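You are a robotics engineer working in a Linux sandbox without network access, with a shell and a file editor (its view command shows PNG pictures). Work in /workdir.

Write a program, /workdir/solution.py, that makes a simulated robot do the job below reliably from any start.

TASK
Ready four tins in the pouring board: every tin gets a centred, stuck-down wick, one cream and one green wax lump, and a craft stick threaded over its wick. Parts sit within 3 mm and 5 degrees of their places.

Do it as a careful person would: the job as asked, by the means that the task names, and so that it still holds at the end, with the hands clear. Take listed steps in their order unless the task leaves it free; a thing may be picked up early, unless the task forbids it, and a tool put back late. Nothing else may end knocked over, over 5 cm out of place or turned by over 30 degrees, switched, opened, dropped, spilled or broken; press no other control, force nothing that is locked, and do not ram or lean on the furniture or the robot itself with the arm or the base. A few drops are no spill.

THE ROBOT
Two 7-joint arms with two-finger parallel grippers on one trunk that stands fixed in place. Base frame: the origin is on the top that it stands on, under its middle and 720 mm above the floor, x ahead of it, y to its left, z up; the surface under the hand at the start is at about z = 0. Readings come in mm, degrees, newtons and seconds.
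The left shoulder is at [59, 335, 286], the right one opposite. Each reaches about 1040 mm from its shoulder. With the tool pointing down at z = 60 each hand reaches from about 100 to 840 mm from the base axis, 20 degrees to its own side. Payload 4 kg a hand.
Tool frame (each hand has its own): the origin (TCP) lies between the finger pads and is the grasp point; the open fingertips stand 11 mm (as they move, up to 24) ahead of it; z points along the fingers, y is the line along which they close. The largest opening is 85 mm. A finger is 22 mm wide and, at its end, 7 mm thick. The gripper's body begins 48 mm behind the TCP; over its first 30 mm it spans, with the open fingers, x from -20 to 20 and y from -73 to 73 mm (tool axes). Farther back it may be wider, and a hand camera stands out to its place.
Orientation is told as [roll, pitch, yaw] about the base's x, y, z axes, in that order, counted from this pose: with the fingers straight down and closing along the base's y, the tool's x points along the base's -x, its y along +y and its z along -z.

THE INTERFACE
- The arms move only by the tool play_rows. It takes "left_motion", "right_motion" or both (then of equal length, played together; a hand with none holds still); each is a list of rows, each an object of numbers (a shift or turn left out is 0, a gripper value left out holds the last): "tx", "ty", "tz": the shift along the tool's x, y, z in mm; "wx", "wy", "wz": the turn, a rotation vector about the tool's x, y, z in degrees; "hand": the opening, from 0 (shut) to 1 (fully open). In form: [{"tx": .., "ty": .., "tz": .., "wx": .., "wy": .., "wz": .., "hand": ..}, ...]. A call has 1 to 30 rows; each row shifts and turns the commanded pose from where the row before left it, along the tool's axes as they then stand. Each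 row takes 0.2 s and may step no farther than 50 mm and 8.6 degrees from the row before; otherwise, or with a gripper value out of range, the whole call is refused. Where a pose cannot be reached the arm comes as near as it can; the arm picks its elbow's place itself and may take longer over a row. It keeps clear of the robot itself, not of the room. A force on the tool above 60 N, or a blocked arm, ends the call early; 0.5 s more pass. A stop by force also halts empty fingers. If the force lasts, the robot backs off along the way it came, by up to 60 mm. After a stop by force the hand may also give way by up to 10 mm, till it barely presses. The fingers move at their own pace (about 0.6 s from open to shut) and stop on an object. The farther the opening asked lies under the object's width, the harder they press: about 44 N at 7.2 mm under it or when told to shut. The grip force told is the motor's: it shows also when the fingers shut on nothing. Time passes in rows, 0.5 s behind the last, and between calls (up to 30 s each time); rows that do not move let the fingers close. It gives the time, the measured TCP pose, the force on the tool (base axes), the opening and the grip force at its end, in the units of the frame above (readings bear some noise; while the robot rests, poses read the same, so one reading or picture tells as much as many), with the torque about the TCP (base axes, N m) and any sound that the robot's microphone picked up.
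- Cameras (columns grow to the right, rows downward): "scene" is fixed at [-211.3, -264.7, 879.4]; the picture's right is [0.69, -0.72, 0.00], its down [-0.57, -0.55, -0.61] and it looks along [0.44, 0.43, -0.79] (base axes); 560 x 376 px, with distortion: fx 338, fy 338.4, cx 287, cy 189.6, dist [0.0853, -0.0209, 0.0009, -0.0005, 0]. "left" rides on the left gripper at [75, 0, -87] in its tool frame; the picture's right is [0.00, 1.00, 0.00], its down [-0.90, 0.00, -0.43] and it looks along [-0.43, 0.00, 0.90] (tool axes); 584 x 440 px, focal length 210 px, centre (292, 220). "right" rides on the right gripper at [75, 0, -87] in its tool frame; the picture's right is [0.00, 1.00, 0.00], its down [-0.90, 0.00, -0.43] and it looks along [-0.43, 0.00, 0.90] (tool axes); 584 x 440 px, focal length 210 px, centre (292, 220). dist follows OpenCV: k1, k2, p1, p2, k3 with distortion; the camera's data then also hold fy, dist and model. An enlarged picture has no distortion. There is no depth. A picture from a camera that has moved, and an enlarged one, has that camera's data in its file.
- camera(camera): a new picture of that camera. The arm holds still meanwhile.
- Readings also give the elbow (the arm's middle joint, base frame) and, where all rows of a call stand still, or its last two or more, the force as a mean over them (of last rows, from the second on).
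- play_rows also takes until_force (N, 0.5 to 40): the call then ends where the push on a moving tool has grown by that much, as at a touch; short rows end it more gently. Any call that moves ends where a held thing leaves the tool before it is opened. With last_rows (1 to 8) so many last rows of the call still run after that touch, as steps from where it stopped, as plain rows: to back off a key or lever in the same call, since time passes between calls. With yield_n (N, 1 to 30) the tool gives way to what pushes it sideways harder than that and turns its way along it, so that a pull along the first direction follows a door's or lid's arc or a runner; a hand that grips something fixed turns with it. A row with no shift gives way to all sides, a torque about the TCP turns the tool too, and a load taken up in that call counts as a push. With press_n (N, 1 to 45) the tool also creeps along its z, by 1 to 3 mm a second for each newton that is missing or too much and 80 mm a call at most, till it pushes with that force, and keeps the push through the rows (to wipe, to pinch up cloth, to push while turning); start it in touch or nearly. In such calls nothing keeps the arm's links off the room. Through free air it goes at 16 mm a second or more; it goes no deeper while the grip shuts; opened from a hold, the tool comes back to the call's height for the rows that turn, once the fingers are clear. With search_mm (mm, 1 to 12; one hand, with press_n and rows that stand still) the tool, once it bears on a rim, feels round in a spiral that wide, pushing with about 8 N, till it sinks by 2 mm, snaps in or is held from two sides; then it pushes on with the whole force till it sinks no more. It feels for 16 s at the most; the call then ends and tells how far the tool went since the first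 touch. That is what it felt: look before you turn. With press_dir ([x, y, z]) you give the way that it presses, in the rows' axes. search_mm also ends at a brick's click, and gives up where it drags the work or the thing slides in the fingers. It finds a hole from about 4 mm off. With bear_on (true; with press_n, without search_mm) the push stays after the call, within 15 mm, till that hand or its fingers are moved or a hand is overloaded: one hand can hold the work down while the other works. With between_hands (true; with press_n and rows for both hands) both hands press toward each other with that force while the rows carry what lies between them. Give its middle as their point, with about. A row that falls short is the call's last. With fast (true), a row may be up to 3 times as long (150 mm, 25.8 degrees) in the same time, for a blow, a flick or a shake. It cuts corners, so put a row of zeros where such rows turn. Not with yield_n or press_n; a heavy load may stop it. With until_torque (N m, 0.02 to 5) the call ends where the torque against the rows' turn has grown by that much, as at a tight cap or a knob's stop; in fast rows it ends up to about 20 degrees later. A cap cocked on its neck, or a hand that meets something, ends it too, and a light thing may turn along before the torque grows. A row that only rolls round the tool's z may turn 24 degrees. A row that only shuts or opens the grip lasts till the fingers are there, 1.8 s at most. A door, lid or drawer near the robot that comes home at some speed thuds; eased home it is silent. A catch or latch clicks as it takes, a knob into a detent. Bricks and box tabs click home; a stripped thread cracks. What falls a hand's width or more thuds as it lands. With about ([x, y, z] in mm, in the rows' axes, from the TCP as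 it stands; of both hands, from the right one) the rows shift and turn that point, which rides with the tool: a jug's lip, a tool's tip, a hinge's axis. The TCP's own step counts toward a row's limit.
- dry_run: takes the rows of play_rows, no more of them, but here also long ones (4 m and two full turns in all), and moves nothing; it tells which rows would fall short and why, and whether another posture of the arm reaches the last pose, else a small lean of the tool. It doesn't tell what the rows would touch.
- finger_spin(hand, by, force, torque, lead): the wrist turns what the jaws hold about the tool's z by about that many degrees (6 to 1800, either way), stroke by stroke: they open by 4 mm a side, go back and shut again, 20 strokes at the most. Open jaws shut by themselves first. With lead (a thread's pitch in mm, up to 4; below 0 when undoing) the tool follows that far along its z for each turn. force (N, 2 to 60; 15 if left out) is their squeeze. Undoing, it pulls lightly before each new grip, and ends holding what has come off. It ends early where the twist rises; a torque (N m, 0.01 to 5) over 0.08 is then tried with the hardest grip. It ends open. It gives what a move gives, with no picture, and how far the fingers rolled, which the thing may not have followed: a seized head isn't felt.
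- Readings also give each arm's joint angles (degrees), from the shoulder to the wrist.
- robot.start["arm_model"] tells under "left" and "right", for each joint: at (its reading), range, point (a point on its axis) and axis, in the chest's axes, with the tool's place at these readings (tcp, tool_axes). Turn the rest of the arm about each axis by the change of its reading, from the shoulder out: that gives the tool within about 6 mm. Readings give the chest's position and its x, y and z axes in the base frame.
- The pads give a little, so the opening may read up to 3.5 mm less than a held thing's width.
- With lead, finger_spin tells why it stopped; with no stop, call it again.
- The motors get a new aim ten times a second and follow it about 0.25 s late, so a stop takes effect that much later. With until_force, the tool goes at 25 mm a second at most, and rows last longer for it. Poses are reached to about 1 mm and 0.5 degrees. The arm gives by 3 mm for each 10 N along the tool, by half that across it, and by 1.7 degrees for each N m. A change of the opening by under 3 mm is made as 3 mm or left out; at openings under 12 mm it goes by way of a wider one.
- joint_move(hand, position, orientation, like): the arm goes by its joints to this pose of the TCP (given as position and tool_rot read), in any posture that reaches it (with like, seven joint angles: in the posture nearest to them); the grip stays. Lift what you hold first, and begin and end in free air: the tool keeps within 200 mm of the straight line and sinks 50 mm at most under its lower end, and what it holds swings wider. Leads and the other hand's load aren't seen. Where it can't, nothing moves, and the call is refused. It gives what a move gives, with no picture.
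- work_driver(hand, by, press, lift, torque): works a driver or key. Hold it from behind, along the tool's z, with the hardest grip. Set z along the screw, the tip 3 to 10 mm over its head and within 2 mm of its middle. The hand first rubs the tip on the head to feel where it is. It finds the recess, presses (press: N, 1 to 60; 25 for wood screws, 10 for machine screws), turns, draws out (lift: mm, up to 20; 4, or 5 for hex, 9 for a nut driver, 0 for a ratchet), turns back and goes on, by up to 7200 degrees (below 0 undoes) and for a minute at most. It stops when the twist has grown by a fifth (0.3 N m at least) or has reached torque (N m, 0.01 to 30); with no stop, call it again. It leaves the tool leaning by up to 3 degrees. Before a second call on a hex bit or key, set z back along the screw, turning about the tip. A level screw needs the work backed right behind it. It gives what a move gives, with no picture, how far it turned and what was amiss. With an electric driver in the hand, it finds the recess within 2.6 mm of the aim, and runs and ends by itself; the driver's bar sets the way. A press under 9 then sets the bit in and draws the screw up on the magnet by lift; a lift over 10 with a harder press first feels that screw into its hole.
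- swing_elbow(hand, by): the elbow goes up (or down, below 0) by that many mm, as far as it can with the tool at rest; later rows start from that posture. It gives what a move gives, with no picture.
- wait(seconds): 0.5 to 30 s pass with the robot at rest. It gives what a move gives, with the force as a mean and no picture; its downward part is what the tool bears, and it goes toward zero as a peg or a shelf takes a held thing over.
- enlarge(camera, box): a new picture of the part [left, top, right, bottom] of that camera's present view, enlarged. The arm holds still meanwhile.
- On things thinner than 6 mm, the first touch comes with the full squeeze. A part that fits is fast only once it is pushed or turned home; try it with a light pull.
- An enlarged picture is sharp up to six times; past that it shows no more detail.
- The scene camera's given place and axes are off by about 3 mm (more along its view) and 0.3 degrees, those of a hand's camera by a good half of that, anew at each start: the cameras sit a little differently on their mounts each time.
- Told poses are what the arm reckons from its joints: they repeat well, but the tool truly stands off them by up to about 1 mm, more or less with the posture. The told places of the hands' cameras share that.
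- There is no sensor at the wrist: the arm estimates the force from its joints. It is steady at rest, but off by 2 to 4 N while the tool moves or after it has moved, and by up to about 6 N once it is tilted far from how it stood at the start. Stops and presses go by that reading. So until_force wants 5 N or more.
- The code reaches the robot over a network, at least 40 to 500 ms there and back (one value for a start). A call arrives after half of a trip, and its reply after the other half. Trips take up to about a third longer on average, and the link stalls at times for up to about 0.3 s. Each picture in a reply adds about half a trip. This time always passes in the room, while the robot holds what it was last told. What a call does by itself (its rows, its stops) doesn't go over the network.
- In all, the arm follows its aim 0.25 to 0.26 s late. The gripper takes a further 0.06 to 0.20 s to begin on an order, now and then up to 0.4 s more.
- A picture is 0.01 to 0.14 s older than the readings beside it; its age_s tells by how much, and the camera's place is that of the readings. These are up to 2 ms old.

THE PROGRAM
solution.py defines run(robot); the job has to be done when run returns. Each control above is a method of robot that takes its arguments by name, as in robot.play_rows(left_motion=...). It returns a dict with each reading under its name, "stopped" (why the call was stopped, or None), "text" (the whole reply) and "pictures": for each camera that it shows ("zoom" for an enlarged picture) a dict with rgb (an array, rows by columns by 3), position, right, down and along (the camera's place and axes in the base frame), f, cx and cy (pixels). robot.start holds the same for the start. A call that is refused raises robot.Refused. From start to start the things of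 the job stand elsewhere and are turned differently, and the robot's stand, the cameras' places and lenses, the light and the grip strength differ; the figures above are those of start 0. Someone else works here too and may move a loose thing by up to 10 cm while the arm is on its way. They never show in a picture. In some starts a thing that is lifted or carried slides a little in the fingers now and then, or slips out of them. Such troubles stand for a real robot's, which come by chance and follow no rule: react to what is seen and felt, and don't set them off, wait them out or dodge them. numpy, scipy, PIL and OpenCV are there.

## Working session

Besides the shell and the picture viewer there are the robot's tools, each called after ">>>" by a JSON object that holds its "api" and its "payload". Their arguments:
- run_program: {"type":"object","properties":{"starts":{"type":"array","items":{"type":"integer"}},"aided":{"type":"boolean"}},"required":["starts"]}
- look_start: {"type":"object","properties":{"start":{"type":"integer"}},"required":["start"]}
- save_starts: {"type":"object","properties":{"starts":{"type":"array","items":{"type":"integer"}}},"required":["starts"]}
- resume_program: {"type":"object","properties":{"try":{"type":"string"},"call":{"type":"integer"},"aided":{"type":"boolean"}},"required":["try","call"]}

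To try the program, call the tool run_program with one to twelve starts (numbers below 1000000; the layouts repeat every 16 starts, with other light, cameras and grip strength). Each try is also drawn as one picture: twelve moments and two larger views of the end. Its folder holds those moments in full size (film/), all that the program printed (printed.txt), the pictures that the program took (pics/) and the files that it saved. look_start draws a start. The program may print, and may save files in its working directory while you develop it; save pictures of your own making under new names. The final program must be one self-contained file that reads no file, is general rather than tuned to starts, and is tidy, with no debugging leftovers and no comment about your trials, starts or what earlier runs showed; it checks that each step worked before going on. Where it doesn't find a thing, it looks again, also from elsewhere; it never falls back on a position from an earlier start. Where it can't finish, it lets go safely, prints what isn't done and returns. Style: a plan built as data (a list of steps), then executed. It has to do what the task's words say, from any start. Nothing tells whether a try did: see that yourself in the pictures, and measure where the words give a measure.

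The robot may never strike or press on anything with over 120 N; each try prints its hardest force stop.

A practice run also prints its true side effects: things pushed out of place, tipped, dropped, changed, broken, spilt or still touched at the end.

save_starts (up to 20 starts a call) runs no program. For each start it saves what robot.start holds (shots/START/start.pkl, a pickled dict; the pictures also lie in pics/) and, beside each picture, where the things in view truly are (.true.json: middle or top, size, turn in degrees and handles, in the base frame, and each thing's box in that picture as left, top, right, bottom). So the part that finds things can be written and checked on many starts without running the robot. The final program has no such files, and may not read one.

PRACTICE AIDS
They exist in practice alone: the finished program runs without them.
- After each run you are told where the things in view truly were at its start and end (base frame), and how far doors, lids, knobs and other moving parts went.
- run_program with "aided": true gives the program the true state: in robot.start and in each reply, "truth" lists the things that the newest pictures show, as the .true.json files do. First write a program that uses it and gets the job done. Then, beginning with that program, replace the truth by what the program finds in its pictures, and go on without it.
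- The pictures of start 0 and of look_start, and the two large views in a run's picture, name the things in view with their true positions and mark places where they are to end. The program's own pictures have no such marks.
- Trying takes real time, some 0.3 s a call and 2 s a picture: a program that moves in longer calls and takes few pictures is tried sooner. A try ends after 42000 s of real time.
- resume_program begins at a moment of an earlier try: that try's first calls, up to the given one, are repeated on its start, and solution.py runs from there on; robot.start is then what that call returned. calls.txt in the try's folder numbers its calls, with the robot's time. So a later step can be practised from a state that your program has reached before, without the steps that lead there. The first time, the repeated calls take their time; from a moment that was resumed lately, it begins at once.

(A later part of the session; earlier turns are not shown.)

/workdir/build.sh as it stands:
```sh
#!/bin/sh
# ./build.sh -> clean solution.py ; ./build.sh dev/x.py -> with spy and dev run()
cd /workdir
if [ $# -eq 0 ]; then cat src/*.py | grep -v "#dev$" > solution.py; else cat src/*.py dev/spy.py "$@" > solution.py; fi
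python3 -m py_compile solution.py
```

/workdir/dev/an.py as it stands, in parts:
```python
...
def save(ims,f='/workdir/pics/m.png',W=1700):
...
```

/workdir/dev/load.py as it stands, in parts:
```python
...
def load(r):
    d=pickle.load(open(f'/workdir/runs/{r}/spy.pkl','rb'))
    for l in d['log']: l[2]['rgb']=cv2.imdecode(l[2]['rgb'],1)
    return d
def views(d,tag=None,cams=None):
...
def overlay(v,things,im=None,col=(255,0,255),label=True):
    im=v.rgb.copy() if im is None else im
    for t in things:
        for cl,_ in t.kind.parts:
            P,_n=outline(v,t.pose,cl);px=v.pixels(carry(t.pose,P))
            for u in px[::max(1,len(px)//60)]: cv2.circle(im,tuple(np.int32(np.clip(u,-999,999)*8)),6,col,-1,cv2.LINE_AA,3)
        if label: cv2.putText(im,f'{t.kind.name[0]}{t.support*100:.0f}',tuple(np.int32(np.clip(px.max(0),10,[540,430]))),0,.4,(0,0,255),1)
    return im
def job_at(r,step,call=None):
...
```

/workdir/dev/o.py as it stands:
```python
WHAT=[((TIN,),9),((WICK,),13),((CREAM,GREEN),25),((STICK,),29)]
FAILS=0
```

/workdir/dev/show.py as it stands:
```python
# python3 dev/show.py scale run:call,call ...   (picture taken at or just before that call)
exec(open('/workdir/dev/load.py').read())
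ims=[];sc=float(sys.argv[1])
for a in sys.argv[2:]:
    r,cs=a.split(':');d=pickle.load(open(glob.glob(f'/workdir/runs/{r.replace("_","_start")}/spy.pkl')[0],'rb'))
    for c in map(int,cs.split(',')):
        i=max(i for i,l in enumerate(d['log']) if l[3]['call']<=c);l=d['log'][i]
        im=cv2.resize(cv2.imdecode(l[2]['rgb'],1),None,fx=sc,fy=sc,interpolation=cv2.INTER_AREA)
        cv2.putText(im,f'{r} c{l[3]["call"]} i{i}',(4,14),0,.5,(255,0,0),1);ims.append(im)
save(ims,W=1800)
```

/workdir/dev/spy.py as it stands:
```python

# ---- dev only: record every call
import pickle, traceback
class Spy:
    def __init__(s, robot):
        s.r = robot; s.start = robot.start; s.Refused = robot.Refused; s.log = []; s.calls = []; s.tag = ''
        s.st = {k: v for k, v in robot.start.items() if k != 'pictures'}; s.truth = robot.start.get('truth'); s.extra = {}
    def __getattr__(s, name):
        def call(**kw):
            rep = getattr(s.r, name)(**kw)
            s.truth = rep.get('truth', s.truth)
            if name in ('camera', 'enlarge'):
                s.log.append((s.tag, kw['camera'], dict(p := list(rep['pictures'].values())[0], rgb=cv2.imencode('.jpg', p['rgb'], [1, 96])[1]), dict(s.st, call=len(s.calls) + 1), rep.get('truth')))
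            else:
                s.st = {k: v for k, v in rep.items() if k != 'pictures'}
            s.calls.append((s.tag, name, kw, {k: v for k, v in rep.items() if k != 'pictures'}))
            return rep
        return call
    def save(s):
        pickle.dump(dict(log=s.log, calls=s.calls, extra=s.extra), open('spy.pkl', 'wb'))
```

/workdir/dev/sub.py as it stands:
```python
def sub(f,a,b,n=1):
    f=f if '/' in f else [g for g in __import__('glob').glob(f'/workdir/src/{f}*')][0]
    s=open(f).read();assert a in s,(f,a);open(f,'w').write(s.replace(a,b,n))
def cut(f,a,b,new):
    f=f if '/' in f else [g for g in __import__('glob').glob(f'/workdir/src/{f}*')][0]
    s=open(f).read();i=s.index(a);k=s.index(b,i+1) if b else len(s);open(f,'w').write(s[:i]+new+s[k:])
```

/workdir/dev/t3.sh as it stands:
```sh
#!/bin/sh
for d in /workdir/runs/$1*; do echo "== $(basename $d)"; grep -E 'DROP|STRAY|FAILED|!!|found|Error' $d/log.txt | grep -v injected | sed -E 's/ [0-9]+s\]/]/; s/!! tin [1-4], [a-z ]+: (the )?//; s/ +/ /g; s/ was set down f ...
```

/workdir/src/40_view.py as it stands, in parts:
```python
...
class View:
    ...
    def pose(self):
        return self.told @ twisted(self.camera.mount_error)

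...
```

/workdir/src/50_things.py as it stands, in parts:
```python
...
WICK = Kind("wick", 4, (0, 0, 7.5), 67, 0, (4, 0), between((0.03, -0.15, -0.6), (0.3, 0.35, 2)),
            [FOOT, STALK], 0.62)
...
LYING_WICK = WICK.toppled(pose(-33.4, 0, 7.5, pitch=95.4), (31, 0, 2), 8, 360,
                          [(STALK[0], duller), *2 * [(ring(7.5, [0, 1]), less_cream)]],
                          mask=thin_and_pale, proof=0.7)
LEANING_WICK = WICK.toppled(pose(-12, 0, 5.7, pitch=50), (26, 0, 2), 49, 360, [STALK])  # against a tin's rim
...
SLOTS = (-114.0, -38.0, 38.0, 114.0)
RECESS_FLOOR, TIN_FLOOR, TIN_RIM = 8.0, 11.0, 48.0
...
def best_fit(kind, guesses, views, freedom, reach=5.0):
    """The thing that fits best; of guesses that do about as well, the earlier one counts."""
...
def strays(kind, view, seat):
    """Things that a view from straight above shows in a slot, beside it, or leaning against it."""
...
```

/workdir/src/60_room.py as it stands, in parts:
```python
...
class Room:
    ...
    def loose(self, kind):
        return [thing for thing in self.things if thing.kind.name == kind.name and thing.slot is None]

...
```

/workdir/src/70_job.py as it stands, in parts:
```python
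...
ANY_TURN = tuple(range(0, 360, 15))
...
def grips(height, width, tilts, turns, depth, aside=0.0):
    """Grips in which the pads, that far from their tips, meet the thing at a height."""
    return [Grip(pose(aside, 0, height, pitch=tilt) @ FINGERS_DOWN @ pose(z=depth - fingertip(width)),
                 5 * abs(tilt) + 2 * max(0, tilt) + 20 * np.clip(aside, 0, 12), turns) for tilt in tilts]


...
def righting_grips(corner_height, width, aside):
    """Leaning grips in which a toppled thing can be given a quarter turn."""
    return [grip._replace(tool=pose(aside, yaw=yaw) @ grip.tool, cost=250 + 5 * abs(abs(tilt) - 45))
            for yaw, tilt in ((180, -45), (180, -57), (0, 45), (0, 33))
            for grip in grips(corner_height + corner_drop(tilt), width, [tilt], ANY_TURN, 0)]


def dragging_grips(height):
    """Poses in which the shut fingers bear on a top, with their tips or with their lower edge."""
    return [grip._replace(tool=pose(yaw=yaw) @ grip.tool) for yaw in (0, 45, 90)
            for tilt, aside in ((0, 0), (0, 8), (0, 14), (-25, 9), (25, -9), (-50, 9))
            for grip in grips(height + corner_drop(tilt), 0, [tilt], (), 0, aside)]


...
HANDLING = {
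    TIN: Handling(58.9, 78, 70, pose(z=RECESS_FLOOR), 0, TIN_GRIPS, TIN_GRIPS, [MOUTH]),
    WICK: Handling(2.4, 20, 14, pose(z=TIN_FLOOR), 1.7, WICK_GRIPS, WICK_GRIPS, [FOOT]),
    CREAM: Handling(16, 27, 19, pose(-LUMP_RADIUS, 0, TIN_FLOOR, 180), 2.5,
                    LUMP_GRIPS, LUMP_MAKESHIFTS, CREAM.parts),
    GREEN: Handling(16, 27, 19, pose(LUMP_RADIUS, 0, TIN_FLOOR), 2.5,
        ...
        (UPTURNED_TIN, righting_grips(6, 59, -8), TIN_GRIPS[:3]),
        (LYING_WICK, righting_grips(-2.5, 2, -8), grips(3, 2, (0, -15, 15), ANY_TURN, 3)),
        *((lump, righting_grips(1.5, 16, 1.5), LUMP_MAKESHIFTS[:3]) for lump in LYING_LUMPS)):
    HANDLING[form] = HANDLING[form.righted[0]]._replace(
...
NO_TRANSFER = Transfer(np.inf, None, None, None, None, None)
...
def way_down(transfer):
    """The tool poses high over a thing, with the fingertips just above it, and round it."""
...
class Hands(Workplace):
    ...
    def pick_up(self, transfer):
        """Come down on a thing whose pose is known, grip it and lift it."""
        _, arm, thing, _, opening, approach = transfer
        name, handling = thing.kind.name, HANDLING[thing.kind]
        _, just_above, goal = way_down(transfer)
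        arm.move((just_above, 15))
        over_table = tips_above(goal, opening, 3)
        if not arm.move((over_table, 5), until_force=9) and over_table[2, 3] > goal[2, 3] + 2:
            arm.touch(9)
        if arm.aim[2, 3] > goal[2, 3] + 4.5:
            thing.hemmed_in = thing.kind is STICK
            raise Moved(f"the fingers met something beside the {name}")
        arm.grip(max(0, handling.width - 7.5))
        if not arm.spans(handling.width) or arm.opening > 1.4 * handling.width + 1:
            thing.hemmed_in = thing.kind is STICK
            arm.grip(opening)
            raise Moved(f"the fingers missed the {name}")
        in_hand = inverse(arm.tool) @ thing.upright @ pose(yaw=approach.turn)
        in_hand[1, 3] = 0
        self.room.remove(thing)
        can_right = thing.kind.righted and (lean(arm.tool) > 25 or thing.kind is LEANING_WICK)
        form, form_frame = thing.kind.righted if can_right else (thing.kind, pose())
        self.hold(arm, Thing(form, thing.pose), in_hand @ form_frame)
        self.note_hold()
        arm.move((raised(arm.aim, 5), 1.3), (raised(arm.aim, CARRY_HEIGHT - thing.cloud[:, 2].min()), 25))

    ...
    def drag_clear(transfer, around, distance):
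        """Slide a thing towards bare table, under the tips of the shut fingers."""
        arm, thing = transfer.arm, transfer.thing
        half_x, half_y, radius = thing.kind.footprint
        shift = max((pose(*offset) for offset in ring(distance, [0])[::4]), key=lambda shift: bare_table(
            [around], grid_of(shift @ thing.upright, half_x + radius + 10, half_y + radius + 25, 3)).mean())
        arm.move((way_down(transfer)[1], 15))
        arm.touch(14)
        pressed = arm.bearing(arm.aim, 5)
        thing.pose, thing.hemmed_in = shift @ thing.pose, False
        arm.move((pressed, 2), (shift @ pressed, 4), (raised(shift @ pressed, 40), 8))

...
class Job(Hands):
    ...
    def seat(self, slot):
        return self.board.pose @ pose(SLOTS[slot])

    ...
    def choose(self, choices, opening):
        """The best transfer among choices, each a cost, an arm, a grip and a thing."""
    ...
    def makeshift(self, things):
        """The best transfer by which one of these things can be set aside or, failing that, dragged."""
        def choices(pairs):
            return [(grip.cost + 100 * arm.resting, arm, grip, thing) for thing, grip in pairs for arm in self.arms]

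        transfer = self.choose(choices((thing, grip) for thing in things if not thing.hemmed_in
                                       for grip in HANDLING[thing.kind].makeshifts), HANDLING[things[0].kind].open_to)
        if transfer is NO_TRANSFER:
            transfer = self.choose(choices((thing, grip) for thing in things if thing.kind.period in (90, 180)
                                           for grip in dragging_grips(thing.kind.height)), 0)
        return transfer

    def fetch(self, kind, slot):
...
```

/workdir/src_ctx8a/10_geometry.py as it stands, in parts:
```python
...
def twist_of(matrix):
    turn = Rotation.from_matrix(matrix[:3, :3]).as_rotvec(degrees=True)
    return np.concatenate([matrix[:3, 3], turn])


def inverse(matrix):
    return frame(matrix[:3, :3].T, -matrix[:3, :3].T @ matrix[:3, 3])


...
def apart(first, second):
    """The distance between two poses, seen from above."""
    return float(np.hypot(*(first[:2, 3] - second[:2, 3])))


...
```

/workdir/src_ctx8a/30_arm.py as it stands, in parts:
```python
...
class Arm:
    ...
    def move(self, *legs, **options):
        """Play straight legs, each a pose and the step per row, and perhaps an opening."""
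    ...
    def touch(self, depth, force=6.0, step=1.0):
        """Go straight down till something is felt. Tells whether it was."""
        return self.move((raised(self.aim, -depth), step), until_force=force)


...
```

```bash
cd /workdir && cat dev/stray.py | head -30; ls dev; cat src/20_kinematics.py | sed -n 1,113p
```

```text
exec(open('/workdir/dev/load.py').read())
import time
from multiprocessing import Pool
NAMES={'small gold tin':TIN,'sticky-footed wick':WICK,'soy wax lump':CREAM,'green wax lump':GREEN,'drilled craft stick':STICK}
def one(a):
    r,i,k=a;kind=KINDS[k];d=load(r);v=views(d,[i])[0]
    b=[t for t in v.truth if t['name']=='pouring board']
    if not b: return None
    B=pose(*b[0]['centre'][:2],0,b[0]['yaw']);seat=min((B@pose(s) for s in SLOTS),key=lambda s:apart(s,v.pose))
    F=[]
    for t in sorted(strays(kind,v,seat),key=lambda t:-t.support):
        if not any(f.is_near(t.pose) for f in F): F.append(t)
    T=[t for t in v.truth if NAMES.get(t['name']) is kind]
    s=' '.join(f"{t.support*100:.0f}{'T' if any(length((t.middle-u['centre'])[:2])<5 for u in T) else 'f'}{np.int32(carry(inverse(seat),t.middle)).tolist()}".replace(' ','') for t in F[:3])
    miss=[np.int32(p).tolist() for u in T if abs((p:=carry(inverse(seat),u['centre']))[0])<40 and abs(p[1])<45+kind.footprint[0] and p[2]<60 and not any(length((t.middle-u['centre'])[:2])<5 for t in F)]
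    return f"{r[-3:]} c{v.st['call']} {kind.name[0]} {s} {'MISS'+str(miss) if miss else ''}",cv2.resize(overlay(v,F),None,fx=.4,fy=.4,interpolation=cv2.INTER_AREA)
if __name__=='__main__':
    jobs=[]
    for a in sys.argv[1:]:
        r,k,*n=a.split(':');r=f'k{r[:3]}_start{r[4:]}';m=len(load(r)['log']);jobs+=[(r,i,int(k)) for i in range(0,m,int(n[0]) if n else 1)]
    R=[x for x in Pool(os.cpu_count()).map(one,jobs) if x]
    print(' | '.join(s.strip() for s,_ in R))
    save([im for s,im in R if 'MISS' in s or 'f[' in s] or [R[0][1]],W=1800)
an.py
asp.py
bd.py
bev.py
calls.py
dims.py
drops.py
e1.py
e10.py
e11.py
e12.py
e13.py
e2.py
e3.py
e4.py
e5.py
e6.py
e7.py
e8.py
e9.py
ev.py
fall.py
flat.py
forms.py
full.py
g1.py
glue.py
hdr.py
inhand.py
inject.py
keep.py
layouts.pkl
lg.sh
lib0.py
load.py
lw.pkl
lw.py
lw2.py
lw3.py
mklay.py
near.py
o.py
onboard.py
prot.py
r.py
res.py
score.py
show.py
slides.py
spy.py
stray.py
sub.py
t2.sh
t3.sh
tilt.py
tins.py
tr.sh
wk.py

# ------------------------------------------------------------------ the arms' build

UPPER_ARM, FOREARM, WRIST_TO_TCP, CRANK = 420.8, 314.4, 309.5, 12.0
SHOULDERS = {"left": (60.0, 330.0, 286.0), "right": (60.0, -330.0, 286.0)}
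JOINT_SIGNS = {"left": (-1, 1, 1, 1, 1, 1, 1), "right": (1, 1, -1, 1, -1, 1, -1)}
JOINT_LOW = np.array([-170.0, -120.0, -170.0, 12.0, -170.0, -115.0, -168.0])
JOINT_HIGH = np.array([170.0, 120.0, 170.0, 144.3, 170.0, 115.0, 168.0])
UPPER_ARM_ROLLS = np.array([0.0, 20.0, -20.0, 40.0, -40.0, 60.0, -60.0])
JOINT_GIVE, TOOL_GIVE = 0.74e-6, 0.33
WIDEST = 85.0
FINGERS_DOWN = pose(roll=180)
TOLD_ZERO = pose(pitch=180)
CAMERA_MOUNT = pose(75.0, 0.0, -87.5, pitch=-25.5) @ pose(yaw=90)
ROBOT_POSTS = [Block(0, 0, 0, 0, 0, 80, 150), Block(0, 0, 0, 0, 0, 45, 3000),
               *(Block(x, y, 0, 0, 0, 49, 330) for x, y, _ in SHOULDERS.values()),
               *(Block(x - 32, y, 0, 32, 36, 0, 110) for x, y, _ in SHOULDERS.values())]
SHOULDER_BALLS = np.array([(*shoulder, 76.0) for shoulder in SHOULDERS.values()])


def fingertip(opening):
    """How far the fingertips stand ahead of the TCP."""
    return np.sqrt(57.15 ** 2 - (opening / 2 - 6) ** 2) - 32.95


def hand_spheres(opening):
    """Spheres (x, y, z, radius) in the tool frame that fill the gripper and its camera."""
    tip, pad = fingertip(opening), opening / 2
    finger = [(x, pad + 3.5, tip - back, 4.5) for x in (-7, 0, 7) for back in (4, 14, 24, 34)]
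    finger += [(0, pad + 7, tip - back, 8) for back in (13, 23, 33, 43)]
    finger += [(0, pad + 12, tip - 54, 17), (0, 30 + pad * 0.62, -38, 17),
               (0, 46 + pad * 0.28, -55, 18), (0, 42, -78, 22), (0, 14, -68, 22)]
    mirrored = [(x, -y, z, radius) for x, y, z, radius in finger]
    body = [(0, 0, -92, 40), (0, 0, -122, 42), (0, 0, -155, 45), (-35, 0, -105, 29),
            (77, 0, -100, 29), (50, 0, -118, 26), (52, 24, -165, 27), (52, -24, -165, 27)]
    return np.array(finger + mirrored + body, float)


class Linkage:
    """The kinematics of one arm: a ball joint at the shoulder and at the wrist, and an elbow."""

    def __init__(self, side):
        self.shoulder = np.array(SHOULDERS[side])
        self.signs = np.array(JOINT_SIGNS[side])
        self.crank = CRANK * self.signs[2]

    def chain(self, joints):
        """The elbow, the wrist, the TCP and the tool's axes for postures (..., 7)."""
        q = np.moveaxis(joints * self.signs, -1, 0)
        upper = spin(2, q[0]) @ spin(1, q[1])
        fore = upper @ spin(2, q[2]) @ spin(1, q[3])
        axes = fore @ spin(2, q[4]) @ spin(1, q[5]) @ spin(2, q[6] + 180)
        elbow = self.shoulder + UPPER_ARM * upper[..., 2] + self.crank * (upper[..., 1] - fore[..., 1])
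        wrist = elbow + FOREARM * fore[..., 2]
        return elbow, wrist, wrist + WRIST_TO_TCP * axes[..., 2], axes

    def tool(self, joints):
        _, _, tcp, axes = self.chain(joints)
        return frame(axes, tcp)

    def postures(self, tool, rolls=UPPER_ARM_ROLLS):
        """A posture for each roll of the upper arm and each way of the wrist; NaN if none."""
        reach = tool[:3, 3] - WRIST_TO_TCP * tool[:3, 2] - self.shoulder
        roll = np.radians(np.tile(rolls, 2)) * self.signs[2]
        way = np.repeat([1.0, -1.0], len(rolls))
        cos, sin = np.cos(roll), np.sin(roll)
        excess = reach @ reach - UPPER_ARM ** 2 - FOREARM ** 2 - 2 * self.crank ** 2 * (1 - cos)
        with np.errstate(invalid="ignore"):
            bend = (np.arccos(excess / (2 * FOREARM * np.hypot(UPPER_ARM, self.crank * sin)))
                    + np.arctan2(self.crank * sin, UPPER_ARM))
            out = FOREARM * np.sin(bend) * cos + self.crank * sin
            aside = FOREARM * np.sin(bend) * sin + self.crank * (1 - cos)
            up = UPPER_ARM + FOREARM * np.cos(bend)
            dip = np.arccos(reach[2] / np.hypot(out, up)) - np.arctan2(out, up)
        swing = (np.arctan2(reach[1], reach[0])
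                 - np.arctan2(aside, out * np.cos(dip) + up * np.sin(dip)))
        inner = np.degrees([swing, dip, roll, bend])
        fore = spin(2, inner[0]) @ spin(1, inner[1]) @ spin(2, inner[2]) @ spin(1, inner[3])
        rest = fore.transpose(0, 2, 1) @ tool[:3, :3] @ spin(2, 180)
        outer = np.degrees([np.arctan2(way * rest[:, 1, 2], way * rest[:, 0, 2]),
                            way * np.arccos(np.clip(rest[:, 2, 2], -1, 1)),
                            np.arctan2(way * rest[:, 2, 1], -way * rest[:, 2, 0])])
        joints = wrapped(np.vstack([inner, outer]).T * self.signs)
        joints[~np.all((joints >= JOINT_LOW) & (joints <= JOINT_HIGH), axis=1)] = np.nan
        return joints

    def spheres(self, joints, hand):
        """The spheres that fill the hand, and those of the links, for postures (n, 7)."""
        elbow, wrist, tcp, axes = self.chain(joints)
        centres = tcp[:, None] + hand[:, :3] @ axes.transpose(0, 2, 1)

        def filled(points, radii):
            radii = np.broadcast_to(radii, points.shape[:2])
            return np.concatenate([points, radii[..., None]], axis=2)

        def between(start, end, shares):
            return end[:, None] + (start - end)[:, None] * np.array(shares)[:, None]

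        links = np.concatenate([between(self.shoulder, elbow, np.linspace(0, 0.6, 6)),
                                between(elbow, wrist, np.linspace(0, 0.84, 6)),
                                between(tcp, wrist, [0.13, 0.26, 0.39])], axis=1)
        return np.concatenate([filled(centres, hand[:, 3]), filled(links, 52.0)], axis=1)


def awkwardness(joints):
    """How far postures (..., 7) are from those in which straight moves go best."""
    near_limit = np.maximum(0, np.abs(joints) - [140, 100, 140, 138, 75, 100, 140]).sum(axis=-1)
    stretched = np.maximum(0, 35 - joints[..., 3])
    straight_wrist = np.maximum(0, 18 - np.abs(joints[..., 5]))
    behind_post = np.maximum(0, joints[..., 0] - 85)
    return (1.5 * np.abs(joints[..., 2]) + 40 * (joints[..., 5] < 0) + 3 * (near_limit + stretched)
            + 6 * (straight_wrist + behind_post))
```

```bash
cd /workdir && python3 dev/show.py 0.7 052_225:459,460,467 && echo ok
```

```text
ok
```

View /workdir/pics/m.png

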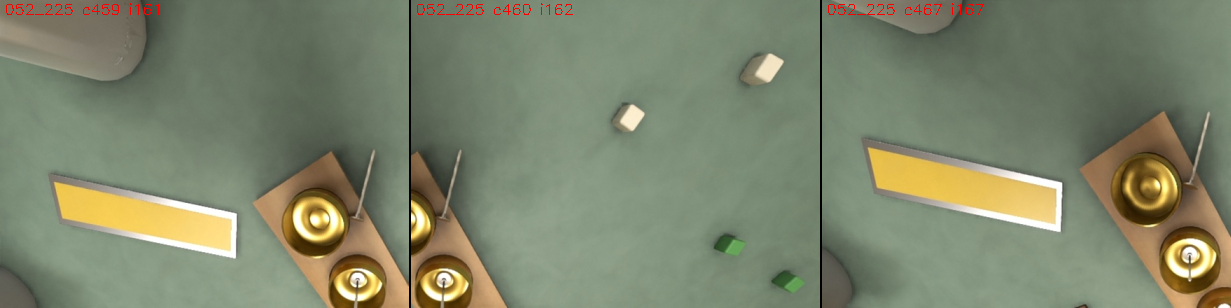

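```bash
cd /workdir && cat dev/load.py; cat dev/res.py | head -20
```

```text
import glob,pickle,sys,json,os
sys.path.insert(0,'/workdir/dev')
from an import save
for _f in sorted(glob.glob('/workdir/src/[0-8]*.py')): exec(compile(open(_f).read(),_f,'exec'))
np.set_printoptions(precision=2,suppress=True,linewidth=200)
def robot_spheres(st):
    out=[]
    for h in ('left','right'):
        out.append(Linkage(h).spheres(np.array(st[h+'_joint angles'])[None],hand_spheres(min(85,st[h+'_opening'])))[0])
    return np.vstack(out)
def draw_block(im,b,cells,col):
    T=pose(b.x,b.y,0,b.yaw);hx,hy=b.half_x+b.radius,b.half_y+b.radius
    P=carry(T,[(hx,hy,0),(-hx,hy,0),(-hx,-hy,0),(hx,-hy,0)]);c=cells[1,0,0]-cells[0,0,0]
    cv2.polylines(im,[np.int32(np.round((P[:,1::-1]-cells[0,0,1::-1])/c))],True,col,1)
def load(r):
    d=pickle.load(open(f'/workdir/runs/{r}/spy.pkl','rb'))
    for l in d['log']: l[2]['rgb']=cv2.imdecode(l[2]['rgb'],1)
    return d
def views(d,tag=None,cams=None):
    if 'cams' not in d:
        d['cams']={h:Camera(None) for h in ('left','right')}
        for h,c in d['cams'].items():
            V=[View(p,c,robot_spheres(st)) for t,cc,p,st,tr in d['log'] if cc==h and t=='map']
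            if V: c.learn_table_tone(V)
            if h in d['extra']: c.table_tone,c.mount_error=d['extra'][h]
    out=[]
    for i,(t,c,p,st,tr) in enumerate(d['log']):
        if tag is None or (tag in t if isinstance(tag,str) else i in tag):
            v=View(p,d['cams'][c],robot_spheres(st));v.rgb=p['rgb'];v.st=st;v.truth=tr;v.tag=t;v.i=i;v.side=c
            r,pi,y=st[c+'_tool_rot'];v.tool=pose(*st[c+'_position'],y,pi,r)@TOLD_ZERO;out.append(v)
    return out
def overlay(v,things,im=None,col=(255,0,255),label=True):
    im=v.rgb.copy() if im is None else im
    for t in things:
        for cl,_ in t.kind.parts:
            P,_n=outline(v,t.pose,cl);px=v.pixels(carry(t.pose,P))
            for u in px[::max(1,len(px)//60)]: cv2.circle(im,tuple(np.int32(np.clip(u,-999,999)*8)),6,col,-1,cv2.LINE_AA,3)
        if label: cv2.putText(im,f'{t.kind.name[0]}{t.support*100:.0f}',tuple(np.int32(np.clip(px.max(0),10,[540,430]))),0,.4,(0,0,255),1)
    return im
def job_at(r,step,call=None):
    d=pickle.load(open(f'/workdir/runs/{r}/spy.pkl','rb'));n,s=d['extra']['states'][step];st={}
    for c in d['calls'][:call or n]: st.update(c[3])
    class R: start=st
    job=Job(R);r=job.room
    r.table,r.half_size,fx,th,arms=pickle.loads(s);r.fixtures=ROBOT_POSTS+[Block(*b) for b in fx if b[3]>40];r.things=[Thing((BOARD,*FORMS,UPTURNED_TIN)[k],p,1.,s) for k,p,s in th]
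    for a,(rest,tone,err,cal) in zip(job.arms,arms): a.rest=rest;a.camera.table_tone=tone;a.camera.mount_error=err;a.camera.calibrated=cal
    return job
# python3 dev/res.py 027_65 step [first [last]] > dev/r.py ; ./build.sh dev/full.py dev/r.py ; prints call number to stderr
exec(open('/workdir/dev/load.py').read())
r=sys.argv[1].replace("_","_start");d=load(r);a=list(map(int,sys.argv[2:]));n,s=d['extra']['states'][a[0]]
print(f'RESUME=({a[1] if len(a)>1 else a[0]},{s!r})');print(n,file=sys.stderr)
if len(a)>2: print(f'LAST={a[2]}')
T,H=pickle.loads(s)[:2];m=bare_table(views(d,range(6)),grid_of(T,*H,10.0))
print(f'def bare_table(v,c): return np.unpackbits(np.frombuffer({np.packbits(m).tobytes()!r},np.uint8))[:{m.size}].reshape({m.shape})')
```

```bash
cd /workdir && python3 - <<'E'
exec(open('dev/sub.py').read())
sub('70','''        arm.move((way_down(transfer)[1], 15))
        arm.touch(14)
''','''        _, just_above, goal = way_down(transfer)
        arm.move((just_above, 15))
        arm.touch((just_above - goal)[2, 3] + 10)
''')
sub('70','''        (LYING_WICK, righting_grips(-2.5, 2, -8), grips(3, 2, (0, -15, 15), ANY_TURN, 3)),''',
'''        (LYING_WICK, righting_grips(-2.5, 2, -8),
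         grips(3, 2, (0, -15, 15), ANY_TURN, 3) + grips(3, 2, [0], ANY_TURN, 3, 20)),''')
sub('70','''        def choices(pairs):
            return [(grip.cost + 100 * arm.resting, arm, grip, thing) for thing, grip in pairs for arm in self.arms]

        transfer = self.choose(choices((thing, grip) for thing in things if not thing.hemmed_in
                                       for grip in HANDLING[thing.kind].makeshifts), HANDLING[things[0].kind].open_to)
        if transfer is NO_TRANSFER:
            transfer = self.choose(choices((thing, grip) for thing in things if thing.kind.period in (90, 180)
                                           for grip in dragging_grips(thing.kind.height)), 0)
        return transfer
''','''        def best(opening, pairs):
            return self.choose([(grip.cost + 100 * arm.resting, arm, grip, thing)
                                for thing, grip in pairs for arm in self.arms], opening)

        transfer = best(HANDLING[things[0].kind].open_to,
                        [(thing, grip) for thing in things if not thing.hemmed_in
                         for grip in HANDLING[thing.kind].makeshifts])
        if transfer is NO_TRANSFER:
            transfer = best(0, [(thing, grip) for thing in things if thing.kind.period in (90, 180)
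                                for grip in dragging_grips(thing.kind.height)])
        return transfer
''')
E
python3 - <<'E'
exec(open('/workdir/dev/load.py').read())
j=job_at('052_start225',12)
for t in j.room.loose(WICK):
    print(twist_of(t.pose),t.kind is LYING_WICK); tr=j.makeshift([t]); print(tr.cost, tr.grip and twist_of(tr.grip.tool))
E
```

```text
[315.65 336.3   -0.     0.     0.   104.88] True
1341.1343293873508 [ 20.     0.    23.98 180.     0.     0.  ]
```

```bash
cd /workdir && ./build.sh dev/full.py dev/onboard.py dev/o.py
```

```text
(no output)
```

>>> {"api": "run_program", "payload": {"starts": [225,227,231,235], "aided": true}}

```text
start 225: the program ran to its end; ended at 1381 s after 718 calls; force stops 0; side effects: none; picture: runs/053_start225/film.png
truly, at the start (base frame, mm): pouring board middle [393.0, 220.0, 9.0], turned -30.0 degrees; small gold tin middle [798.0, 402.0, 20.0], turned -14.0 degrees; sticky-footed wick middle [205.0, 207.0, 37.0], turned -72.0 degrees; soy wax lump middle [424.0, 455.0, 9.0], turned -88.0 degrees; green wax lump middle [600.0, 423.0, 9.0], turned -163.0 degrees; drilled craft stick middle [324.0, 69.0, 15.0], turned -129.0 degrees; small gold tin middle [612.0, 534.0, 20.0], turned -9.0 degrees; sticky-footed wick middle [162.0, 193.0, 37.0], turned -72.0 degrees; soy wax lump middle [587.0, 687.0, 9.0], turned -123.0 degrees; green wax lump middle [713.0, 527.0, 15.0], turned 174.0 degrees; drilled craft stick middle [294.0, 32.0, 15.0], turned -129.0 degrees; small gold tin middle [616.0, 307.0, 20.0], turned -87.0 degrees; sticky-footed wick middle [118.0, 179.0, 37.0], turned -72.0 degrees; soy wax lump middle [493.0, 536.0, 9.0], turned -170.0 degrees; green wax lump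 middle [767.0, 513.0, 15.0], turned -26.0 degrees; drilled craft stick middle [263.0, -5.0, 15.0], turned -129.0 degrees
truly, at the end (base frame, mm): pouring board middle [393.0, 221.0, 9.0], turned -30.0 degrees; small gold tin middle [293.0, 278.0, 28.0], turned -149.0 degrees; sticky-footed wick middle [359.0, 240.0, 44.0], turned -19.0 degrees; soy wax lump middle [424.0, 455.0, 9.0], turned -88.0 degrees; green wax lump middle [600.0, 423.0, 9.0], turned -163.0 degrees; drilled craft stick middle [324.0, 69.0, 15.0], turned -129.0 degrees; small gold tin middle [360.0, 240.0, 28.0], turned -39.0 degrees; soy wax lump middle [587.0, 687.0, 9.0], turned -123.0 degrees; green wax lump middle [713.0, 527.0, 15.0], turned 174.0 degrees; drilled craft stick middle [294.0, 32.0, 15.0], turned -129.0 degrees; small gold tin middle [426.0, 202.0, 28.0], turned -131.0 degrees; sticky-footed wick middle [443.0, 202.0, 39.0], turned -146.0 degrees; soy wax lump middle [493.0, 536.0, 9.0], turned -170.0 degrees; green wax lump middle [767.0, 513.0, 15.0], turned -26.0 degrees; drilled craft stick middle [263.0, -5.0, 15.0], turned -129.0 degrees; small gold tin middle [492.0, 164.0, 28.0], turned -93.0 degrees

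start 227: the program ran to its end; ended at 1525 s after 878 calls; force stops 0; side effects: none; picture: runs/053_start227/film.png
truly, at the start (base frame, mm): pouring board middle [254.0, 109.0, 9.0], turned 174.0 degrees; small gold tin middle [30.0, 541.0, 20.0], turned -79.0 degrees; sticky-footed wick middle [139.0, 0.0, 37.0], turned 14.0 degrees; soy wax lump middle [466.0, 509.0, 9.0], turned 116.0 degrees; green wax lump middle [434.0, 345.0, 9.0], turned -66.0 degrees; drilled craft stick middle [372.0, -20.0, 15.0], turned -115.0 degrees; small gold tin middle [371.0, 277.0, 20.0], turned -82.0 degrees; sticky-footed wick middle [151.0, -45.0, 37.0], turned 14.0 degrees; green wax lump middle [286.0, 296.0, 9.0], turned -4.0 degrees; drilled craft stick middle [352.0, -63.0, 15.0], turned -115.0 degrees; small gold tin middle [376.0, 419.0, 20.0], turned -18.0 degrees; sticky-footed wick middle [162.0, -89.0, 37.0], turned 14.0 degrees; soy wax lump middle [474.0, 277.0, 9.0], turned -70.0 degrees; drilled craft stick middle [332.0, -107.0, 15.0], turned -115.0 degrees; small gold tin middle [400.0, 712.0, 20.0], turned -26.0 degrees; sticky-footed wick middle [173.0, -134.0, 37.0], turned 14.0 degrees
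truly, at the end (base frame, mm): pouring board middle [253.0, 109.0, 9.0], turned 173.0 degrees; small gold tin middle [366.0, 96.0, 28.0], turned -100.0 degrees; sticky-footed wick middle [367.0, 95.0, 45.0], turned 38.0 degrees; soy wax lump middle [199.0, 115.0, 20.0], turned -96.0 degrees; green wax lump middle [232.0, 111.0, 20.0], turned -7.0 degrees; drilled craft stick middle [116.0, 41.0, 1.0], turned 111.0 degrees; small gold tin middle [140.0, 122.0, 28.0], turned -89.0 degrees; sticky-footed wick middle [139.0, 121.0, 44.0], turned 37.0 degrees; green wax lump middle [157.0, 119.0, 19.0], turned 173.0 degrees; drilled craft stick middle [140.0, 121.0, 49.0], turned -7.0 degrees; small gold tin middle [215.0, 113.0, 28.0], turned -70.0 degrees; sticky-footed wick middle [216.0, 112.0, 45.0], turned 15.0 degrees; soy wax lump middle [123.0, 124.0, 20.0], turned 84.0 degrees; green wax lump middle [383.0, 94.0, 20.0], turned -6.0 degrees; drilled craft stick middle [275.0, 98.0, 49.0], turned 169.0 degrees; small gold tin middle [291.0, 104.0, 28.0], turned -62.0 degrees

start 231: the program ran to its end; ended at 1579 s after 868 calls; force stops 0; side effects: none; picture: runs/053_start231/film.png
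truly, at the start (base frame, mm): pouring board middle [514.0, 52.0, 9.0], turned -37.0 degrees; small gold tin middle [400.0, 418.0, 20.0], turned 170.0 degrees; sticky-footed wick middle [204.0, 274.0, 37.0], turned -59.0 degrees; soy wax lump middle [464.0, 347.0, 9.0], turned 37.0 degrees; green wax lump middle [699.0, 423.0, 9.0], turned -132.0 degrees; drilled craft stick middle [280.0, 136.0, 15.0], turned -140.0 degrees; small gold tin middle [657.0, 239.0, 20.0], turned -72.0 degrees; sticky-footed wick middle [164.0, 250.0, 37.0], turned -59.0 degrees; soy wax lump middle [687.0, 488.0, 9.0], turned 38.0 degrees; green wax lump middle [643.0, 433.0, 9.0], turned -175.0 degrees; drilled craft stick middle [243.0, 105.0, 15.0], turned -140.0 degrees; small gold tin middle [535.0, 363.0, 20.0], turned -139.0 degrees; sticky-footed wick middle [125.0, 226.0, 37.0], turned -59.0 degrees; soy wax lump middle [510.0, 479.0, 9.0], turned -49.0 degrees; green wax lump middle [529.0, 172.0, 9.0], turned -151.0 degrees; drilled craft stick middle [206.0, 74.0, 15.0], turned -140.0 degrees
truly, at the end (base frame, mm): pouring board middle [514.0, 53.0, 9.0], turned -38.0 degrees; small gold tin middle [484.0, 76.0, 28.0], turned 88.0 degrees; sticky-footed wick middle [605.0, -17.0, 44.0], turned -168.0 degrees; soy wax lump middle [558.0, 19.0, 20.0], turned -127.0 degrees; green wax lump middle [470.0, 86.0, 19.0], turned -127.0 degrees; drilled craft stick middle [417.0, 34.0, 12.0], turned 177.0 degrees; small gold tin middle [604.0, -17.0, 28.0], turned -154.0 degrees; sticky-footed wick middle [544.0, 29.0, 45.0], turned 25.0 degrees; green wax lump middle [531.0, 40.0, 20.0], turned -128.0 degrees; drilled craft stick middle [604.0, -17.0, 49.0], turned -38.0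 degrees; small gold tin middle [544.0, 30.0, 28.0], turned -177.0 degrees; sticky-footed wick middle [424.0, 122.0, 45.0], turned -95.0 degrees; soy wax lump middle [497.0, 66.0, 20.0], turned -127.0 degrees; drilled craft stick middle [485.0, -45.0, 10.0], turned -53.0 degrees; small gold tin middle [423.0, 122.0, 28.0], turned 125.0 degrees; sticky-footed wick middle [484.0, 76.0, 45.0], turned -109.0 degrees

start 235: the program ran to its end; ended at 1818 s after 1064 calls; force stops 0; side effects: none; picture: runs/053_start235/film.png
truly, at the start (base frame, mm): pouring board middle [278.0, 37.0, 9.0], turned -5.0 degrees; small gold tin middle [287.0, 257.0, 20.0], turned 129.0 degrees; sticky-footed wick middle [204.0, -136.0, 37.0], turned -24.0 degrees; soy wax lump middle [6.0, 397.0, 9.0], turned 82.0 degrees; green wax lump middle [265.0, 326.0, 9.0], turned 25.0 degrees; drilled craft stick middle [440.0, -108.0, 15.0], turned -117.0 degrees; small gold tin middle [49.0, 208.0, 20.0], turned -166.0 degrees; sticky-footed wick middle [185.0, -178.0, 37.0], turned -24.0 degrees; soy wax lump middle [176.0, 402.0, 9.0], turned 82.0 degrees; green wax lump middle [261.0, 448.0, 9.0], turned -167.0 degrees; drilled craft stick middle [418.0, -150.0, 15.0], turned -117.0 degrees; small gold tin middle [17.0, 498.0, 20.0], turned 26.0 degrees; sticky-footed wick middle [166.0, -220.0, 37.0], turned -24.0 degrees; soy wax lump middle [382.0, 629.0, 9.0], turned -127.0 degrees; green wax lump middle [403.0, 298.0, 9.0], turned -173.0 degrees; drilled craft stick middle [396.0, -193.0, 15.0], turned -117.0 degrees
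truly, at the end (base frame, mm): pouring board middle [278.0, 37.0, 9.0], turned -5.0 degrees; small gold tin middle [240.0, 40.0, 28.0], turned 96.0 degrees; sticky-footed wick middle [164.0, 46.0, 45.0], turned -44.0 degrees; soy wax lump middle [374.0, 30.0, 20.0], turned 174.0 degrees; green wax lump middle [408.0, 26.0, 20.0], turned -95.0 degrees; drilled craft stick middle [315.0, 34.0, 49.0], turned -5.0 degrees; small gold tin middle [391.0, 28.0, 28.0], turned -51.0 degrees; sticky-footed wick middle [239.0, 40.0, 45.0], turned -14.0 degrees; soy wax lump middle [298.0, 35.0, 20.0], turned -94.0 degrees; green wax lump middle [332.0, 33.0, 20.0], turned -5.0 degrees; drilled craft stick middle [164.0, 46.0, 49.0], turned -5.0 degrees; small gold tin middle [315.0, 34.0, 28.0], turned -39.0 degrees; sticky-footed wick middle [315.0, 34.0, 45.0], turned -14.0 degrees; soy wax lump middle [147.0, 47.0, 20.0], turned 175.0 degrees; drilled craft stick middle [392.0, 28.0, 49.0], turned 176.0 degrees; small gold tin middle [164.0, 47.0, 28.0], turned -66.0 degrees
```

```bash
cd /workdir && dev/t3.sh 053 1800
```

```text
== 053_start225
[38] found [198] DROP wick 0 0.09 [([15,57,34],0)] [250] DROP wick 1 0.94 [([-61,58,34],0),([-14,-8,40],46)] [300] wick is off its place [478] found [502] DROP wick 2 0.7 [([11,40,51],0),([-91,-8,39],48)] [506] STRAY wick 2 [ 11 39 18 0 0 -150] 0.83 [545] wick NW [711] found [711] no wick was found [711] FAILED tin 4,wick 

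== 053_start227
[37] found [290] cream relay [552] DROP stick 0 0.85 [([22,-68,12],15)] [555] STRAY stick 0 [ 21 -67 11 2 -8 40] 0.84 [565] STRAY stick 0 [ 20 -70 6 1 -4 37] 0.96 [574] STRAY stick 0 [ 18 -72 10 2 -8 37] 0.88 [582] STRAY stick 1 [-48 -66 17 0 0 34] 0.78 [627] DROP stick 1 1.04 [([-53,-78,1],0)] [629] STRAY stick 0 [ 20 -76 5 1 -6 29] 0.87 [637] STRAY stick 1 [ 0 3 38 -1 1 89] 0.79 [655] STRAY stick 0 [-14 -81 8 1 -5 28] 0.89 [655] stick on the board cannot be reached [661] STRAY stick 0 [-14 -81 8 1 -4 28] 0.88 [661] stick on the board cannot be reached [707] DROP stick 2 0.97 [([-15,-9,49],180)] [711] STRAY stick 2 [-17 -11 38 0 0 85] 0.84 [711] stick on the board cannot be reached [717] STRAY stick 2 [-14 -7 48 0 0 85] 1.0 [717] stick on the board cannot be reached [723] STRAY stick 2 [-14 -7 48 0 0 85] 1.0 [723] stick on the board cannot be reached [867] found [867] no stick can be reached [870] STRAY stick 0 [-14 -81 7 1 -4 28] 0.87 [870] stick on the board cannot be reached [874] STRAY stick 0 [-14 -81 8 1 -5 28] 0.89 [874] stick on the board cannot be reached [878] STRAY stick 0 [-14 -81 8 1 -4 28] 0.88 [878] stick on the board cannot be reached [878] FAILED tin 3,stick 

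== 053_start231
[42] found [517] DROP stick 0 0.08 [([-4,-73,27],27)] [519] STRAY stick 0 [ -2 -72 23 21 18 -91] 0.97 [525] left arm was stopped: stopped in row 20 (left hand): the arm was blocked ( [532] STRAY stick 0 [ -7 -76 23 19 18 -90] 0.94 [541] STRAY stick 0 [ 0 -82 15 9 8 -94] 0.97 [587] DROP stick 1 -0.44 [([-9,83,11],10)] [589] STRAY stick 0 [ 9 -87 18 13 7 -101] 0.82 [597] STRAY stick 1 [ -7 82 14 -10 -8 -98] 0.91 [608] STRAY stick 0 [ 26 -93 12 4 2 -111] 0.92 [615] STRAY stick 1 [ -5 84 16 -10 -8 -100] 0.97 [628] STRAY stick 1 [ -3 85 15 -10 -8 -101] 0.96 [672] found [679] stick NL [700] DROP stick 2 0.64 [([17,59,14],15)] [702] STRAY stick 1 [ -2 86 16 -10 -8 -102] 0.81 [709] STRAY stick 2 [ 17 60 11 -4 -9 -56] 1.0 [718] STRAY stick 1 [ -2 88 16 -10 -8 -102] 0.82 [725] STRAY stick 2 [ 19 63 12 -4 -9 -55] 1.0 [734] STRAY stick 1 [ 0 89 16 -10 -7 -104] 0.83 [741] STRAY stick 2 [ 21 66 11 -4 -9 -53] 1.0 [759] fingers missed the stick [767] stick NL [779] fingers missed the stick [790] stick was drawn clear for a better grip [796] stick NW [803] stick NL [815] fingers missed the stick [826] stick was drawn clear for a better grip [832] stick NW [839] stick NL [851] fingers missed the stick [862] stick was drawn clear for a better grip [868] stick NW [868] FAILED tin 3,stick 

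== 053_start235
[45] found [137] tin jammed [342] cream NL [360] cream relay [402] cream relay [448] cream relay [621] DROP stick 0 0.58 [([8,-59,14],17)] [623] STRAY stick 0 [ 8 -59 9 3 -8 44] 1.0 [633] STRAY stick 0 [ 12 -69 8 2 -7 41] 1.0 [642] STRAY stick 0 [ 16 -78 7 1 -6 36] 0.99 [689] DROP stick 1 0.58 [([-60,-82,1],0),([-18,-40,26],149)] [691] STRAY stick 0 [ 16 -78 7 0 -2 36] 0.84 [699] STRAY stick 1 [-19 -41 22 25 -11 122] 0.88 [711] STRAY stick 1 [-19 -44 19 25 -10 120] 0.93 [722] STRAY stick 1 [-19 -46 19 23 -11 118] 0.94 [756] found [776] DROP stick 2 0.63 [([20,-56,15],15),([-98,-61,14],166)] [778] STRAY stick 1 [-22 -60 11 11 -6 116] 0.93 [778] stick on the board cannot be reached [780] STRAY stick 2 [ 19 -56 12 7 -11 67] 0.98 [790] STRAY stick 1 [-22 -61 10 11 -6 116] 0.95 [790] stick on the board cannot be reached [793] STRAY stick 2 [ 17 -58 12 7 -11 67] 1.0 [802] STRAY stick 1 [-22 -61 10 10 -6 116] 0.94 [802] stick on the board cannot be reached [805] STRAY stick 2 [ 15 -61 11 6 -10 66] 0.99 [820] stick NL [828] stick NL [846] stick relay [889] stick relay [910] DROP stick 3 0.57 [([-7,-64,29],150)] [914] STRAY stick 3 [ -7 -63 27 24 -20 86] 0.9 [924] STRAY stick 3 [ -8 -66 20 22 -19 87] 0.94 [933] STRAY stick 3 [-11 -69 17 19 -16 91] 0.92 [945] found [949] stick NL [960] fingers missed the stick [965] stick NW [1017] found [1021] stick NL [1038] stick relay 
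```

```bash
cd /workdir && python3 - <<'E'
exec(open('/workdir/dev/load.py').read())
d=load('053_start225');ims=[]
for i,l in enumerate(d['log']):
    if 250<l[3]['call']<275:
        v=views(d,[i])[0];B=pose(393,221,0,-30);seat=min((B@pose(s) for s in SLOTS),key=lambda s:apart(s,v.pose))
        if apart(seat,v.pose)>35: continue
        F=[best_fit(LEANING_WICK,[seat@pose(yaw=y)@pose(0,0,TIN_FLOOR)],[v],(8,8,3,0,0,20)) for y in range(0,360,15)]
        t=max(F,key=lambda t:t.support);print(l[3]['call'],np.int32(seat[:2,3]),round(t.support,2),len(strays(WICK,v,seat)))
        if abs(seat[0,3]-360)<5: ims.append(overlay(v,[t]))
save(ims,W=1800)
E
tail -5 dev/an.py
```

```text
252 [491 164] 0.24 1
254 [425 202] 0.27 0
256 [360 240] 0.23 0
258 [294 278] 0.22 0
260 [491 164] 0.18 1
262 [425 202] 0.26 0
264 [360 240] 0.24 0
266 [294 278] 0.22 0
268 [491 164] 0.26 1
270 [425 202] 0.27 0
272 [360 240] 0.26 0
274 [294 278] 0.21 0
        if x+i.shape[1]>W and x>0: x=0;y+=hh+2;hh=0
        pos.append((x,y));x+=i.shape[1]+2;hh=max(hh,i.shape[0])
    out=np.zeros((y+hh,max(p[0]+i.shape[1] for p,i in zip(pos,ims)),3),np.uint8)
    for (x,y),i in zip(pos,ims): out[y:y+i.shape[0],x:x+i.shape[1]]=i if i.ndim==3 else i[...,None]
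    cv2.imwrite(f,out[...,::-1])
```

```bash
cd /workdir && head -8 dev/an.py | grep -n "def save"; ls -t pics | head -2
```

```text
m.png
m2.png
```

View /workdir/pics/m.png

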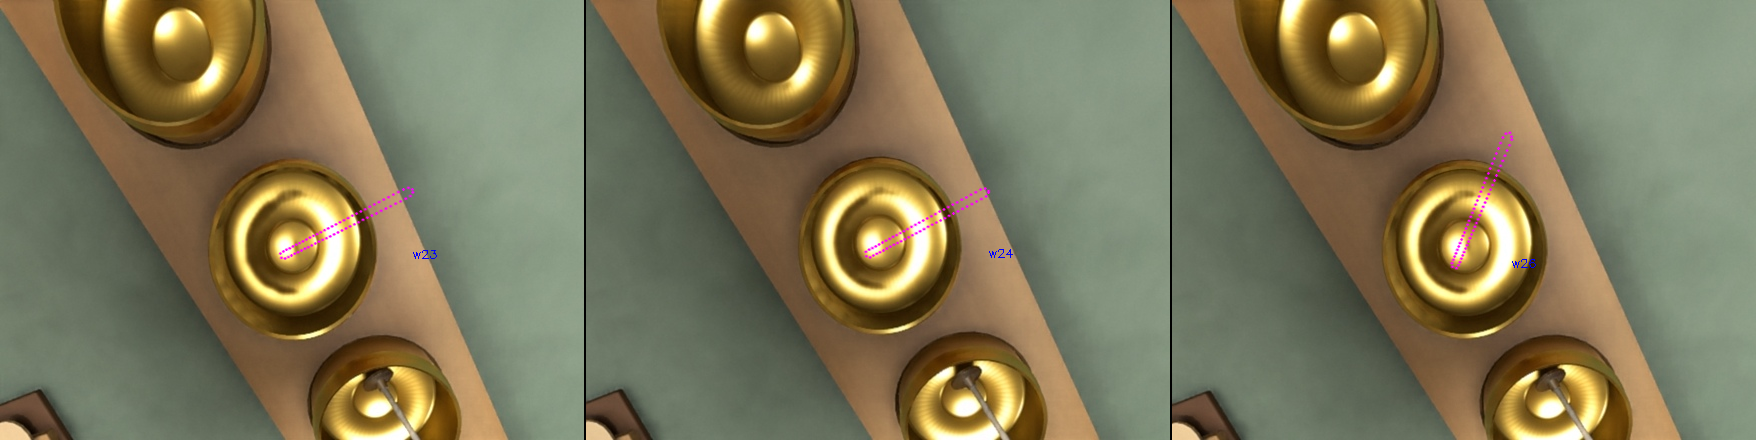

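```bash
cd /workdir && python3 - <<'E'
exec(open('/workdir/dev/load.py').read())
d=load('053_start225');ims=[]
for i,l in enumerate(d['log']):
    if l[3]['call'] in (254,262):
        v=views(d,[i])[0];B=pose(393,221,0,-30);seat=min((B@pose(s) for s in SLOTS),key=lambda s:apart(s,v.pose))
        for ys in ((0,),(0,-7,7),(0,-6,6,-12,12)):
            F=[best_fit(LEANING_WICK,[seat@pose(yaw=y)@pose(0,s,TIN_FLOOR) for s in ys],[v],(8,8,3,0,0,20)) for y in range(0,360,15)]
            t=max(F,key=lambda t:t.support);print(l[3]['call'],ys,round(t.support,2),np.int32(twist_of(inverse(t.pose)@seat)))
        ims.append(overlay(v,[t]))
save(ims,W=1800)
E
```

```text
254 (0,) 0.27 [ -1   0  -8   0   0 -17]
254 (0, -7, 7) 0.81 [  0  -6 -12   0   0  -6]
254 (0, -6, 6, -12, 12) 0.81 [  0  -6 -12   0   0  -6]
262 (0,) 0.26 [  0   0 -10   0   0 -16]
262 (0, -7, 7) 0.84 [  0  -6 -13   0   0  -7]
262 (0, -6, 6, -12, 12) 0.83 [  0  -6 -12   0   0  -7]
```

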